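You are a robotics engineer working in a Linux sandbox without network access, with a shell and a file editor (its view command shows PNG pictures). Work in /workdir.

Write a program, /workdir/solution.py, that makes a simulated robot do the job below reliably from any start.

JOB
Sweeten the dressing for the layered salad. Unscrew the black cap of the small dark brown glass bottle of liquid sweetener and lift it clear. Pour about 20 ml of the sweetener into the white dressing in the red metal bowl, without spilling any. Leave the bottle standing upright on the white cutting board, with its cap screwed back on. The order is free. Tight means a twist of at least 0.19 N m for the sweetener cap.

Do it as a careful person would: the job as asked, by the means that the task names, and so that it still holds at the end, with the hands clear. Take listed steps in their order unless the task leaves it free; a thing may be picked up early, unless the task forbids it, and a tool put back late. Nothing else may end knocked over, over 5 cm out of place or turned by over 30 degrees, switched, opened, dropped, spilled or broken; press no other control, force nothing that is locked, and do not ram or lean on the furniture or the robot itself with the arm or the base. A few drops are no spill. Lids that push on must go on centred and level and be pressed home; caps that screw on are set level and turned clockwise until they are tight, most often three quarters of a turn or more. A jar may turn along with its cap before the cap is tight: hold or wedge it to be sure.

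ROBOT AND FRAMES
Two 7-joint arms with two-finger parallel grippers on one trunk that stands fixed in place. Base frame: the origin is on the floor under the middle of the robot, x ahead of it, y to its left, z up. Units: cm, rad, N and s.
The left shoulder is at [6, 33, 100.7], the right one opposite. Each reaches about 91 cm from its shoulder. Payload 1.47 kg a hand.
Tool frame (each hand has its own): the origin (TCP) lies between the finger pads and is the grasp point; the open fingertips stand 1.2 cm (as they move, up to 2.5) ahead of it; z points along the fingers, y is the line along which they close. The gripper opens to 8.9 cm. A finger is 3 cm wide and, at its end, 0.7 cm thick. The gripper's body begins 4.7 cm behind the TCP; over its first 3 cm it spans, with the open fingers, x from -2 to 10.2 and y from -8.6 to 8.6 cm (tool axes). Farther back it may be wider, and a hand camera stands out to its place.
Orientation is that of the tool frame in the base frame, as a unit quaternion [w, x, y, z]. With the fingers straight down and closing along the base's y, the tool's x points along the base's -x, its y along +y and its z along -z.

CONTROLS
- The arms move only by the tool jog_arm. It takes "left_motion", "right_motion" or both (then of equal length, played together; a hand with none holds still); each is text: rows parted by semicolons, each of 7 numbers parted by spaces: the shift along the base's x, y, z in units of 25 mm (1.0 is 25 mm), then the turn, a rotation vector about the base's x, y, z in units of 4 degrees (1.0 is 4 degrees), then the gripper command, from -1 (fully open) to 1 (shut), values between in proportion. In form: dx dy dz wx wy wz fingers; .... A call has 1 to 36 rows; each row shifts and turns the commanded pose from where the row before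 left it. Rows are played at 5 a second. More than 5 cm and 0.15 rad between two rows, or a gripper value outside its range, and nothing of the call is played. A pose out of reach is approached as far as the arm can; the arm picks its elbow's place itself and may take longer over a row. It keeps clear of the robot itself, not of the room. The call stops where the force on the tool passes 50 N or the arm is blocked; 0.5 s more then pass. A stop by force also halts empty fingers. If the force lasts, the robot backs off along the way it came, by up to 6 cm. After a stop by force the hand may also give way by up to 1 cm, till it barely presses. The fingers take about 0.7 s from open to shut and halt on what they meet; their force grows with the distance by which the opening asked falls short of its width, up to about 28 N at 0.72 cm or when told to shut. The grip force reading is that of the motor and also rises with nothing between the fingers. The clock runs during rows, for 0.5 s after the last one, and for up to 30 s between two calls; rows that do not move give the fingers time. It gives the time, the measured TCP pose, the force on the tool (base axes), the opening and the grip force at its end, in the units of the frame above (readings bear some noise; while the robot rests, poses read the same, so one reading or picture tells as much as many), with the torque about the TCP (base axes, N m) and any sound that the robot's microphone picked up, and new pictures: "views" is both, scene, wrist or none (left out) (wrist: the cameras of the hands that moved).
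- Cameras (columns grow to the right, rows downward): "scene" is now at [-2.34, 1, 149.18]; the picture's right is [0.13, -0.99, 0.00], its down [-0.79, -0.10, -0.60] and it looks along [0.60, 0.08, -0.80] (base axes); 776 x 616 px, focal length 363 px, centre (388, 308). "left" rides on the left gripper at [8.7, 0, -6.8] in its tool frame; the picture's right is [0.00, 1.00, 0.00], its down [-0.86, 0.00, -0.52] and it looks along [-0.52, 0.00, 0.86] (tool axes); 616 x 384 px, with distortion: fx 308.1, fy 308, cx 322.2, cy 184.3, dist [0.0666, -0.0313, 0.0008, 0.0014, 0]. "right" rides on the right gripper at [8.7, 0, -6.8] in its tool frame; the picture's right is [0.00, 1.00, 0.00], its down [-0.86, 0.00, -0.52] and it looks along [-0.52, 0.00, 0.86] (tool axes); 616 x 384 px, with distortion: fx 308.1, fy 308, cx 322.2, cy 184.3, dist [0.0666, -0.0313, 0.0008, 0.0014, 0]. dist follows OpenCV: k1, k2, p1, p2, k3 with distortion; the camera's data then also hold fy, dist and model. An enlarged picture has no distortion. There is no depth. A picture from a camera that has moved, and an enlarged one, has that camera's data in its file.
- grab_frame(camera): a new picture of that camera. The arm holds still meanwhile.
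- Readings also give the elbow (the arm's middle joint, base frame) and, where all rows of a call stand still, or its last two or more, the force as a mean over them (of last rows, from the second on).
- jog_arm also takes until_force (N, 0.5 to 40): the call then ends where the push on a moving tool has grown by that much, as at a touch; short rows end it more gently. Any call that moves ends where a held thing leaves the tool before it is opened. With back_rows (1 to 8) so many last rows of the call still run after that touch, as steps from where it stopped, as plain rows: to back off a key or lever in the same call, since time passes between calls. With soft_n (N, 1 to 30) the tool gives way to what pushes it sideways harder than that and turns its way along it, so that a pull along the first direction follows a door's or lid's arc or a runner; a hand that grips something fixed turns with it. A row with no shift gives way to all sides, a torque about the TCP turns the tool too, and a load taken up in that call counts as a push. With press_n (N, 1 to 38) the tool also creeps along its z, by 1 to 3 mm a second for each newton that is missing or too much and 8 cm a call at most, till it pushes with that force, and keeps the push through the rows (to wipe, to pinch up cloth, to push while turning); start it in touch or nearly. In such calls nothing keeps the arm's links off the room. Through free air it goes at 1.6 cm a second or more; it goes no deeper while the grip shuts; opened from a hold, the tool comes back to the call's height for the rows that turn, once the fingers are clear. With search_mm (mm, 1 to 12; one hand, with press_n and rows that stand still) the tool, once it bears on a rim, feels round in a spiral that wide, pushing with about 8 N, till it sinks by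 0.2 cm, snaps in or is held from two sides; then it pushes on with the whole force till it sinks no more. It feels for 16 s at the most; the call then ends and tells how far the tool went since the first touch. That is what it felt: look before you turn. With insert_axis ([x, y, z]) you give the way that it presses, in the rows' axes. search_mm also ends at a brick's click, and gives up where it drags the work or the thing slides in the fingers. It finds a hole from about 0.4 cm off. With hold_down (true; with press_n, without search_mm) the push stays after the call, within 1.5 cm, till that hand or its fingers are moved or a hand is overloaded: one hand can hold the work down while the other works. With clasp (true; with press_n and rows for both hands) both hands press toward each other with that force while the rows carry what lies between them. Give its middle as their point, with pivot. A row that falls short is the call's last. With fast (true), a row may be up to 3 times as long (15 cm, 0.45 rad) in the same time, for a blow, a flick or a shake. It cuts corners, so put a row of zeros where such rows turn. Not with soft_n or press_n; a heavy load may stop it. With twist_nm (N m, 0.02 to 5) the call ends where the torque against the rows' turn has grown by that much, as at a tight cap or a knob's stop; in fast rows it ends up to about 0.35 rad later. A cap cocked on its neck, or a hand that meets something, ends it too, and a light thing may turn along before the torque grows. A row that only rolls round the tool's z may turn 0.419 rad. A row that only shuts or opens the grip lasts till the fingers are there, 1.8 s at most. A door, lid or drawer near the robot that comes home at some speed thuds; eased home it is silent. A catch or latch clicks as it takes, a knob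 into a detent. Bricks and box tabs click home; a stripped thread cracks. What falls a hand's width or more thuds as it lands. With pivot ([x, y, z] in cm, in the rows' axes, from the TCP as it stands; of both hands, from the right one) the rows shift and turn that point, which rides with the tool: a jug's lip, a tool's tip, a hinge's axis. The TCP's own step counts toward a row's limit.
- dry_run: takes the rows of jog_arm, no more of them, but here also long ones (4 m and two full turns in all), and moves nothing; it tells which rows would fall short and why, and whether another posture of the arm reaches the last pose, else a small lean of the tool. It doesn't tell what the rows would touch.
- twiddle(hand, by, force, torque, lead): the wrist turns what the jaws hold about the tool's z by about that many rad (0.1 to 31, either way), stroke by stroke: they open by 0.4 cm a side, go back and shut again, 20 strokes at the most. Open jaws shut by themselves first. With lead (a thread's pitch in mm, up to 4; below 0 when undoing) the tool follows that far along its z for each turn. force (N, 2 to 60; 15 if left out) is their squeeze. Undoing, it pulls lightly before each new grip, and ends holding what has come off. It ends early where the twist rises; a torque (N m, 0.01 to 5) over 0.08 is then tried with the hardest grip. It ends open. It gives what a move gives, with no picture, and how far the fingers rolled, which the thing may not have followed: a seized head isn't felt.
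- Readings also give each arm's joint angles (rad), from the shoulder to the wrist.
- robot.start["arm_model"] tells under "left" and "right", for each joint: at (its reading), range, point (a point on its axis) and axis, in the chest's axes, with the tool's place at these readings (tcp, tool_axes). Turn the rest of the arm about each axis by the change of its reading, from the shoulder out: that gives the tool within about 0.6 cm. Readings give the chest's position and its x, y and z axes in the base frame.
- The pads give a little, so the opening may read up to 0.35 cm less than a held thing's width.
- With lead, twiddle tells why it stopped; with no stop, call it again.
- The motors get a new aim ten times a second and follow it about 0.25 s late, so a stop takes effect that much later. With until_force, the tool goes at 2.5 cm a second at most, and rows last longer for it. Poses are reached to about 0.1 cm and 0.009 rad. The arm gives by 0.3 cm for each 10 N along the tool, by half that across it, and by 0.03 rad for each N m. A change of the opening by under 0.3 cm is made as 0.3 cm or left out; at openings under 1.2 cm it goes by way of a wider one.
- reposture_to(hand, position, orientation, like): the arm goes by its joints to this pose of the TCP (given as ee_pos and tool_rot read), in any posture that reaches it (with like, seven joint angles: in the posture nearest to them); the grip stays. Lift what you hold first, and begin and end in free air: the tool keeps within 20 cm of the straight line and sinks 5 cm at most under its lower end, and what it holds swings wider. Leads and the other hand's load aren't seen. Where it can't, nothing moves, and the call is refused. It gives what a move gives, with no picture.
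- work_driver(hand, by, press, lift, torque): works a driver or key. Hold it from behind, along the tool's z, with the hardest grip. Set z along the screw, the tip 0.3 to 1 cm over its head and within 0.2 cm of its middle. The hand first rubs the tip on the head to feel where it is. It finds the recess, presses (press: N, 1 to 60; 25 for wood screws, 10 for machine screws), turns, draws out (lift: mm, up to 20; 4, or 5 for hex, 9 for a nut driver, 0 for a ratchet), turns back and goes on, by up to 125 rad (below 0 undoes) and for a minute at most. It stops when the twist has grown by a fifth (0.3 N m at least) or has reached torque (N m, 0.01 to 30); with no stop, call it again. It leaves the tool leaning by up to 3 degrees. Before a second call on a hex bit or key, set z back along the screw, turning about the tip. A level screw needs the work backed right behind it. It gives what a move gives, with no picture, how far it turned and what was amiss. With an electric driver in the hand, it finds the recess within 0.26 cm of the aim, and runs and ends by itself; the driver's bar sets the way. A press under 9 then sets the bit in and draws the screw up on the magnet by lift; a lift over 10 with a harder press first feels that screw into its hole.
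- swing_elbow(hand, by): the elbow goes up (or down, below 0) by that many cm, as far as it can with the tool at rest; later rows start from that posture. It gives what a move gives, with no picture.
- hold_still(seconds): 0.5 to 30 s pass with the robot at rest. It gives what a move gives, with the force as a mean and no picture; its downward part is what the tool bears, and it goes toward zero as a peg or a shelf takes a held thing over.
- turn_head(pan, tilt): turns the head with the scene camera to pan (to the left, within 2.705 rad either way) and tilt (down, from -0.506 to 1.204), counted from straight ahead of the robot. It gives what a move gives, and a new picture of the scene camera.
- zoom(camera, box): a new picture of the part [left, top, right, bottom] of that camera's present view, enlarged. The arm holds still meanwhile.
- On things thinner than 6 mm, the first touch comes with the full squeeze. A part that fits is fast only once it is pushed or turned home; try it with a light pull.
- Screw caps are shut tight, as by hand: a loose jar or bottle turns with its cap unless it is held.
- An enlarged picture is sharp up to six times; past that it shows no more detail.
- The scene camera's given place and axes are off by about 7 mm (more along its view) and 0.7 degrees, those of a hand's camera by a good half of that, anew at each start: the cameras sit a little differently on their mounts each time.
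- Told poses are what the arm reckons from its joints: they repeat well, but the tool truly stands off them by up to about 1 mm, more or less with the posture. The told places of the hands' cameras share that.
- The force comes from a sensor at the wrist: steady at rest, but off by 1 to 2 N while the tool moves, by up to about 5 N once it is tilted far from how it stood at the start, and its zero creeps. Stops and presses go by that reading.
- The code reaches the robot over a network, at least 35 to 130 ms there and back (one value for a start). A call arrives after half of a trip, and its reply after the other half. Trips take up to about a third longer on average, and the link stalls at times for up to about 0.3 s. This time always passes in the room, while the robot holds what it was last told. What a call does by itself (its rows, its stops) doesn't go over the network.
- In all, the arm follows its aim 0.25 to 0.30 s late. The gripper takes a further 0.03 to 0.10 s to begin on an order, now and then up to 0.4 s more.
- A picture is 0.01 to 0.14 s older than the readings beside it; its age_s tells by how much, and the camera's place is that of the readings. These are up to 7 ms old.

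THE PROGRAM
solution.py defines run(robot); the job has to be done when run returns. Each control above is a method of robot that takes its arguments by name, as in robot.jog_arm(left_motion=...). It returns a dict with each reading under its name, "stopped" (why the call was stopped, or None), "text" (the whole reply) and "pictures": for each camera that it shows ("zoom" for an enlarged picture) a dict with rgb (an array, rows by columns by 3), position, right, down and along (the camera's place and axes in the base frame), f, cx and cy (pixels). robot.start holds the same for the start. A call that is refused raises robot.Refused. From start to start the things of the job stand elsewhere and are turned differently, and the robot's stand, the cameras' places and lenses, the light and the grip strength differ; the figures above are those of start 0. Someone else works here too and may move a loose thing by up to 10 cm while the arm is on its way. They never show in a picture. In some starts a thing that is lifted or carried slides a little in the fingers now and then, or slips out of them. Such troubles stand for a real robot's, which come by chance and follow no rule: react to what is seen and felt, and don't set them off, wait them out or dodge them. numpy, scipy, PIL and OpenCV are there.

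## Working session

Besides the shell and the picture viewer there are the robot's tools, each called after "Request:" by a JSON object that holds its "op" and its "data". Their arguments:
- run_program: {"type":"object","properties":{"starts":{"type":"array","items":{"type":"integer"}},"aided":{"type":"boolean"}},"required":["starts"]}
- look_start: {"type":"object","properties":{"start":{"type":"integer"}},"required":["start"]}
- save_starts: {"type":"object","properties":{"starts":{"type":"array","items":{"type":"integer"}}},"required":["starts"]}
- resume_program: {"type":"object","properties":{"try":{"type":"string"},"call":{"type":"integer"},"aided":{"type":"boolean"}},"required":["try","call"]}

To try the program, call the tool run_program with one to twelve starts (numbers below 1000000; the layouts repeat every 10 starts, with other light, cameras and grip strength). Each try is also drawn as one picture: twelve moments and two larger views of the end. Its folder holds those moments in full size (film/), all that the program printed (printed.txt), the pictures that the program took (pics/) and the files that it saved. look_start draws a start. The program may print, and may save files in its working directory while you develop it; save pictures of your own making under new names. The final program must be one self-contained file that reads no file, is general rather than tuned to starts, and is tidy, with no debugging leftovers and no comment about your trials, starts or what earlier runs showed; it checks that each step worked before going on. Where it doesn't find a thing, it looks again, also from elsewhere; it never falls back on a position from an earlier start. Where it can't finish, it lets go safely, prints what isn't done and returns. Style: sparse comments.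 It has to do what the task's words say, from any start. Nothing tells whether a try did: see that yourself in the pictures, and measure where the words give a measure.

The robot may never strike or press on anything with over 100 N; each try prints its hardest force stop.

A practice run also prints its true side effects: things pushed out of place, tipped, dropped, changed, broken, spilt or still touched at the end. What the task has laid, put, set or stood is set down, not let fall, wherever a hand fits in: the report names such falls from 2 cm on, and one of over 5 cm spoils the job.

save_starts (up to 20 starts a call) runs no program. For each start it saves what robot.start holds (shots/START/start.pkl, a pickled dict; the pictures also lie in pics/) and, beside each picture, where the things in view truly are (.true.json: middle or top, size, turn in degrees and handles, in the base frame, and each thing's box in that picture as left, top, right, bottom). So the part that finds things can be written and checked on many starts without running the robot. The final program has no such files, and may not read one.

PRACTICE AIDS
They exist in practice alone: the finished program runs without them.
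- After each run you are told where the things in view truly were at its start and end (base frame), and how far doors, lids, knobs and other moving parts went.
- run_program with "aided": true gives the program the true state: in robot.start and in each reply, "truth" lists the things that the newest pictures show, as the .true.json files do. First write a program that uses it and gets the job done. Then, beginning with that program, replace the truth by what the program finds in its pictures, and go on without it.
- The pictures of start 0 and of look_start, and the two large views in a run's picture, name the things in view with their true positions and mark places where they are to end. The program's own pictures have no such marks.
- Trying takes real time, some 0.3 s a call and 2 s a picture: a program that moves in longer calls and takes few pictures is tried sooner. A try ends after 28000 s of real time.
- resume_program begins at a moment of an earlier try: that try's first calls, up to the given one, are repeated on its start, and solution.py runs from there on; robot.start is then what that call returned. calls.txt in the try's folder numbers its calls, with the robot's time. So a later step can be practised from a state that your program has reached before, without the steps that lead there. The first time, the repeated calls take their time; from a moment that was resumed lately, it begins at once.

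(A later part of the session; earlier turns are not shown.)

Request:
{"op": "resume_program", "data": {"try": "runs/042_start1167", "call": 2, "aided": true}}

```text
start 1167: the program ran to its end; ended at 38 s after 18 calls; force stops 0; side effects: none; picture: runs/043_start1167/film.png
truly, at the start (base frame, cm): sweetener bottle middle [48.0, -2.0, 96.5], turned 0.0 degrees; steel bowl middle [50.7, -17.3, 95.8], turned 89.0 degrees; cutting board middle [41.1, 23.4, 91.9], turned 12.0 degrees; sweetener cap middle [48.0, -2.0, 99.1], turned 0.0 degrees; lettuce scrap middle [38.5, 37.0, 92.5], turned 25.0 degrees; lettuce scrap middle [52.7, 30.3, 91.5], turned 30.0 degrees; lettuce scrap middle [45.2, 37.0, 92.5], turned 110.0 degrees; lettuce scrap middle [52.0, 32.0, 91.5], turned 100.0 degrees; pea bowl middle [59.5, -39.0, 94.4], turned 0.0 degrees; spoon middle [63.5, -2.5, 92.3], turned 4.0 degrees; jar lid middle [64.5, 6.0, 92.2], turned 0.0 degrees
truly, at the end (base frame, cm): sweetener bottle middle [66.2, -61.5, 98.3], turned -62.0 degrees; steel bowl middle [50.6, -18.0, 95.8], turned 94.0 degrees; cutting board middle [41.1, 23.4, 91.9], turned 12.0 degrees; sweetener cap middle [66.2, -61.5, 100.9], turned -62.0 degrees; kitchen scale middle [67.0, -61.0, 92.3], turned -90.0 degrees; kitchen scale tare button middle [58.4, -66.5, 93.3], slid to -0.0 (shut 0.0, open 0.2); measuring jug middle [88.0, -65.0, 98.6], turned 100.0 degrees; serving spoon middle [70.0, -79.0, 92.5], turned 4.0 degrees; cheese bowl middle [74.5, -41.5, 94.4], turned 0.0 degrees; lettuce scrap middle [38.5, 37.0, 92.5], turned 25.0 degrees; pea bowl middle [59.5, -39.0, 94.4], turned 0.0 degrees; lettuce scrap middle [45.2, 37.0, 92.5], turned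 110.0 degrees; whisk middle [71.0, -87.0, 94.1], turned -5.0 degrees; lettuce scrap middle [45.0, 46.5, 91.5], turned 20.0 degrees; lettuce scrap middle [39.9, 54.6, 91.5], turned 50.0 degrees; ramekin middle [89.0, -44.0, 93.7], turned 0.0 degrees
truly, parts that move: measure drawer slides from 0 (shut) to 380 (open) mm: 0 at the start, 0 to 0 on the way, 0 at the end; kitchen scale tare button slides from 0 (shut) to 2 (open) mm: -0 at the start, -0 to -0 on the way, -0 at the end; towel drawer slides from 0 (shut) to 380 (open) mm: 0 at the start, 0 to 0 on the way, 0 at the end
```

Request:
{"op": "resume_program", "data": {"try": "runs/028_start857", "call": 225, "aided": true}}

```text
start 857: the program ran to its end; ended at 373 s after 36 calls; force stops 0; side effects: none; picture: runs/044_start857/film.png
truly, at the start (base frame, cm): sweetener bottle middle [48.0, -2.0, 96.5], turned 0.0 degrees; steel bowl middle [50.7, -17.3, 95.8], turned 89.0 degrees; cutting board middle [41.1, 23.4, 91.9], turned 12.0 degrees; sweetener cap middle [48.0, -2.0, 99.1], turned 0.0 degrees; lettuce scrap middle [38.5, 37.0, 92.5], turned 25.0 degrees; lettuce scrap middle [52.7, 30.3, 91.5], turned 30.0 degrees; lettuce scrap middle [45.2, 37.0, 92.5], turned 110.0 degrees; lettuce scrap middle [52.0, 32.0, 91.5], turned 100.0 degrees; jar lid middle [64.5, 6.0, 92.2], turned 0.0 degrees
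truly, at the end (base frame, cm): sweetener bottle middle [66.1, -61.8, 98.3], turned -67.0 degrees; steel bowl middle [50.7, -17.3, 95.8], turned 89.0 degrees; cutting board middle [41.1, 23.4, 91.9], turned 12.0 degrees; sweetener cap middle [66.1, -61.8, 100.9], turned -154.0 degrees; kitchen scale middle [67.0, -61.0, 92.3], turned -90.0 degrees; kitchen scale tare button middle [58.4, -66.5, 93.3], slid to -0.0 (shut 0.0, open 0.2); measuring jug middle [88.0, -65.0, 98.6], turned 100.0 degrees; serving spoon middle [70.0, -79.0, 92.5], turned 4.0 degrees; cheese bowl middle [74.5, -41.5, 94.4], turned 0.0 degrees; lettuce scrap middle [38.5, 37.0, 92.5], turned 25.0 degrees; pea bowl middle [59.5, -39.0, 94.4], turned 0.0 degrees; lettuce scrap middle [45.2, 37.0, 92.5], turned 110.0 degrees; whisk middle [71.0, -87.0, 94.1], turned -5.0 degrees; ramekin middle [89.0, -44.0, 93.7], turned 0.0 degrees; lettuce scrap middle [52.0, 32.0, 91.5], turned 100.0 degrees; lettuce scrap middle [52.7, 30.3, 91.5], turned 30.0 degrees
truly, parts that move: measure drawer slides from 0 (shut) to 380 (open) mm: 0 at the start, 0 to 0 on the way, 0 at the end; cutlery drawer slides from 0 (shut) to 380 (open) mm: 0 at the start, 0 to 0 on the way, 0 at the end; towel drawer slides from 0 (shut) to 380 (open) mm: 0 at the start, 0 to 0 on the way, 0 at the end; kitchen scale tare button slides from 0 (shut) to 2 (open) mm: -0 at the start, -0 to -0 on the way, -0 at the end
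```

Request:
{"op": "resume_program", "data": {"try": "runs/042_start1167", "call": 231, "aided": true}}

```text
start 1167: the program ran to its end; ended at 371 s after 36 calls; force stops 0; side effects: none; picture: runs/045_start1167/film.png
truly, at the start (base frame, cm): sweetener bottle middle [48.0, -2.0, 96.5], turned 0.0 degrees; steel bowl middle [50.7, -17.3, 95.8], turned 89.0 degrees; cutting board middle [41.1, 23.4, 91.9], turned 12.0 degrees; sweetener cap middle [48.0, -2.0, 99.1], turned 0.0 degrees; lettuce scrap middle [38.5, 37.0, 92.5], turned 25.0 degrees; lettuce scrap middle [52.7, 30.3, 91.5], turned 30.0 degrees; lettuce scrap middle [45.2, 37.0, 92.5], turned 110.0 degrees; lettuce scrap middle [52.0, 32.0, 91.5], turned 100.0 degrees; pea bowl middle [59.5, -39.0, 94.4], turned 0.0 degrees; spoon middle [63.5, -2.5, 92.3], turned 4.0 degrees; jar lid middle [64.5, 6.0, 92.2], turned 0.0 degrees
truly, at the end (base frame, cm): sweetener bottle middle [66.1, -61.7, 98.3], turned -67.0 degrees; steel bowl middle [50.7, -17.3, 95.8], turned 89.0 degrees; cutting board middle [41.1, 23.4, 91.9], turned 12.0 degrees; sweetener cap middle [66.1, -61.7, 100.9], turned -153.0 degrees; kitchen scale middle [67.0, -61.0, 92.3], turned -90.0 degrees; kitchen scale tare button middle [58.4, -66.5, 93.3], slid to -0.0 (shut 0.0, open 0.2); measuring jug middle [88.0, -65.0, 98.6], turned 100.0 degrees; serving spoon middle [70.0, -79.0, 92.5], turned 4.0 degrees; cheese bowl middle [74.5, -41.5, 94.4], turned 0.0 degrees; lettuce scrap middle [38.5, 37.0, 92.5], turned 25.0 degrees; pea bowl middle [59.5, -39.0, 94.4], turned 0.0 degrees; lettuce scrap middle [45.2, 37.0, 92.5], turned 110.0 degrees; whisk middle [71.0, -87.0, 94.1],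 turned -5.0 degrees; ramekin middle [89.0, -44.0, 93.7], turned 0.0 degrees; lettuce scrap middle [52.0, 32.0, 91.5], turned 100.0 degrees; lettuce scrap middle [52.7, 30.3, 91.5], turned 30.0 degrees
truly, parts that move: measure drawer slides from 0 (shut) to 380 (open) mm: 0 at the start, 0 to 0 on the way, 0 at the end; timer dial turns from 0 (shut) to 355 (open) degrees: 0 at the start, 0 to 0 on the way, 0 at the end; cutlery drawer slides from 0 (shut) to 380 (open) mm: 0 at the start, 0 to 0 on the way, 0 at the end; kitchen scale tare button slides from 0 (shut) to 2 (open) mm: -0 at the start, -0 to -0 on the way, -0 at the end; towel drawer slides from 0 (shut) to 380 (open) mm: 0 at the start, 0 to 0 on the way, 0 at the end
```

```bash
cd /workdir; cp dev/final_v2.py solution.py; cmp solution.py runs/042_start1167/solution.py && echo restored; ls runs/04[3-9]*/scale*
```

```text
restored
runs/043_start1167/scale_b.png
runs/044_start857/scale_b.png
runs/045_start1167/scale_b.png
```

```bash
cd /workdir; python - <<'EOF'
import cv2, numpy as np
items=[('857 before','runs/039_start857/scale_a.png'),('857 after','runs/044_start857/scale_b.png'),('1167 before','runs/043_start1167/scale_b.png'),('1167 after','runs/045_start1167/scale_b.png')]
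t=[]
for n,f in items:
    im=cv2.resize(cv2.imread(f),(520,400)); cv2.putText(im,n,(8,28),0,0.9,(0,255,0),2); t.append(im)
cv2.imwrite('dev/weigh_last.png',np.vstack([np.hstack(t[:2]),np.hstack(t[2:])]))
EOF
cmp solution.py runs/042_start1167/solution.py && cmp solution.py runs/028_start857/solution.py && echo final in place
```

```text
final in place
```

View /workdir/dev/weigh_last.png

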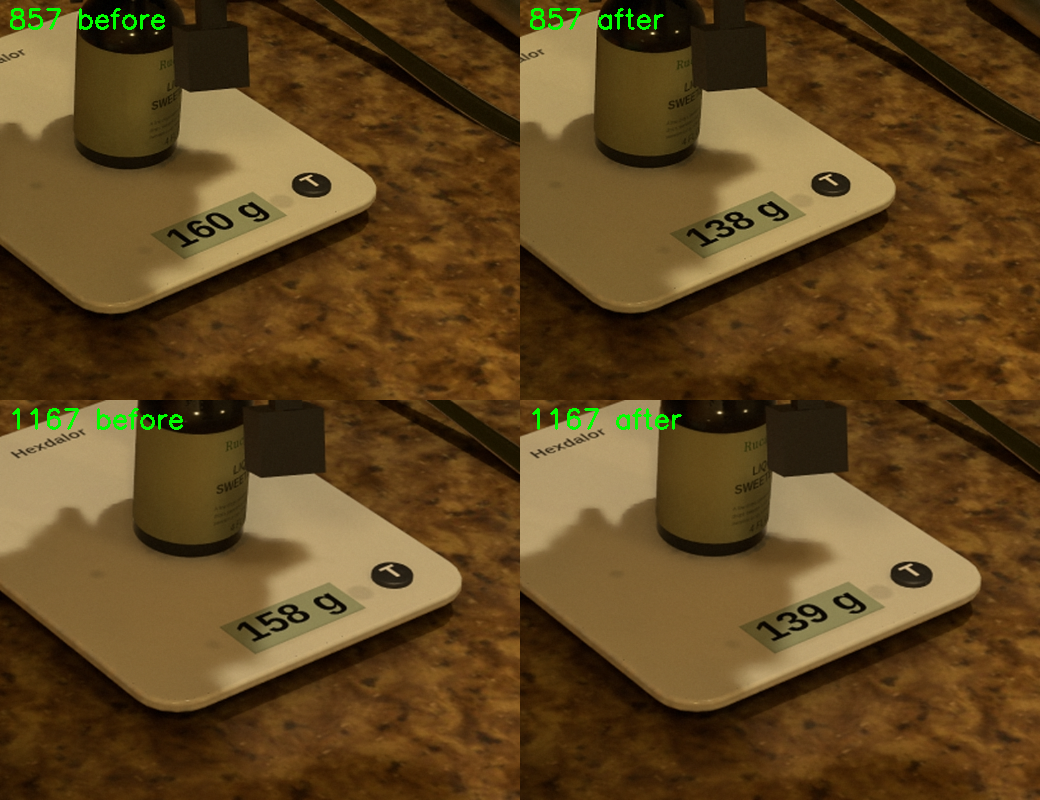

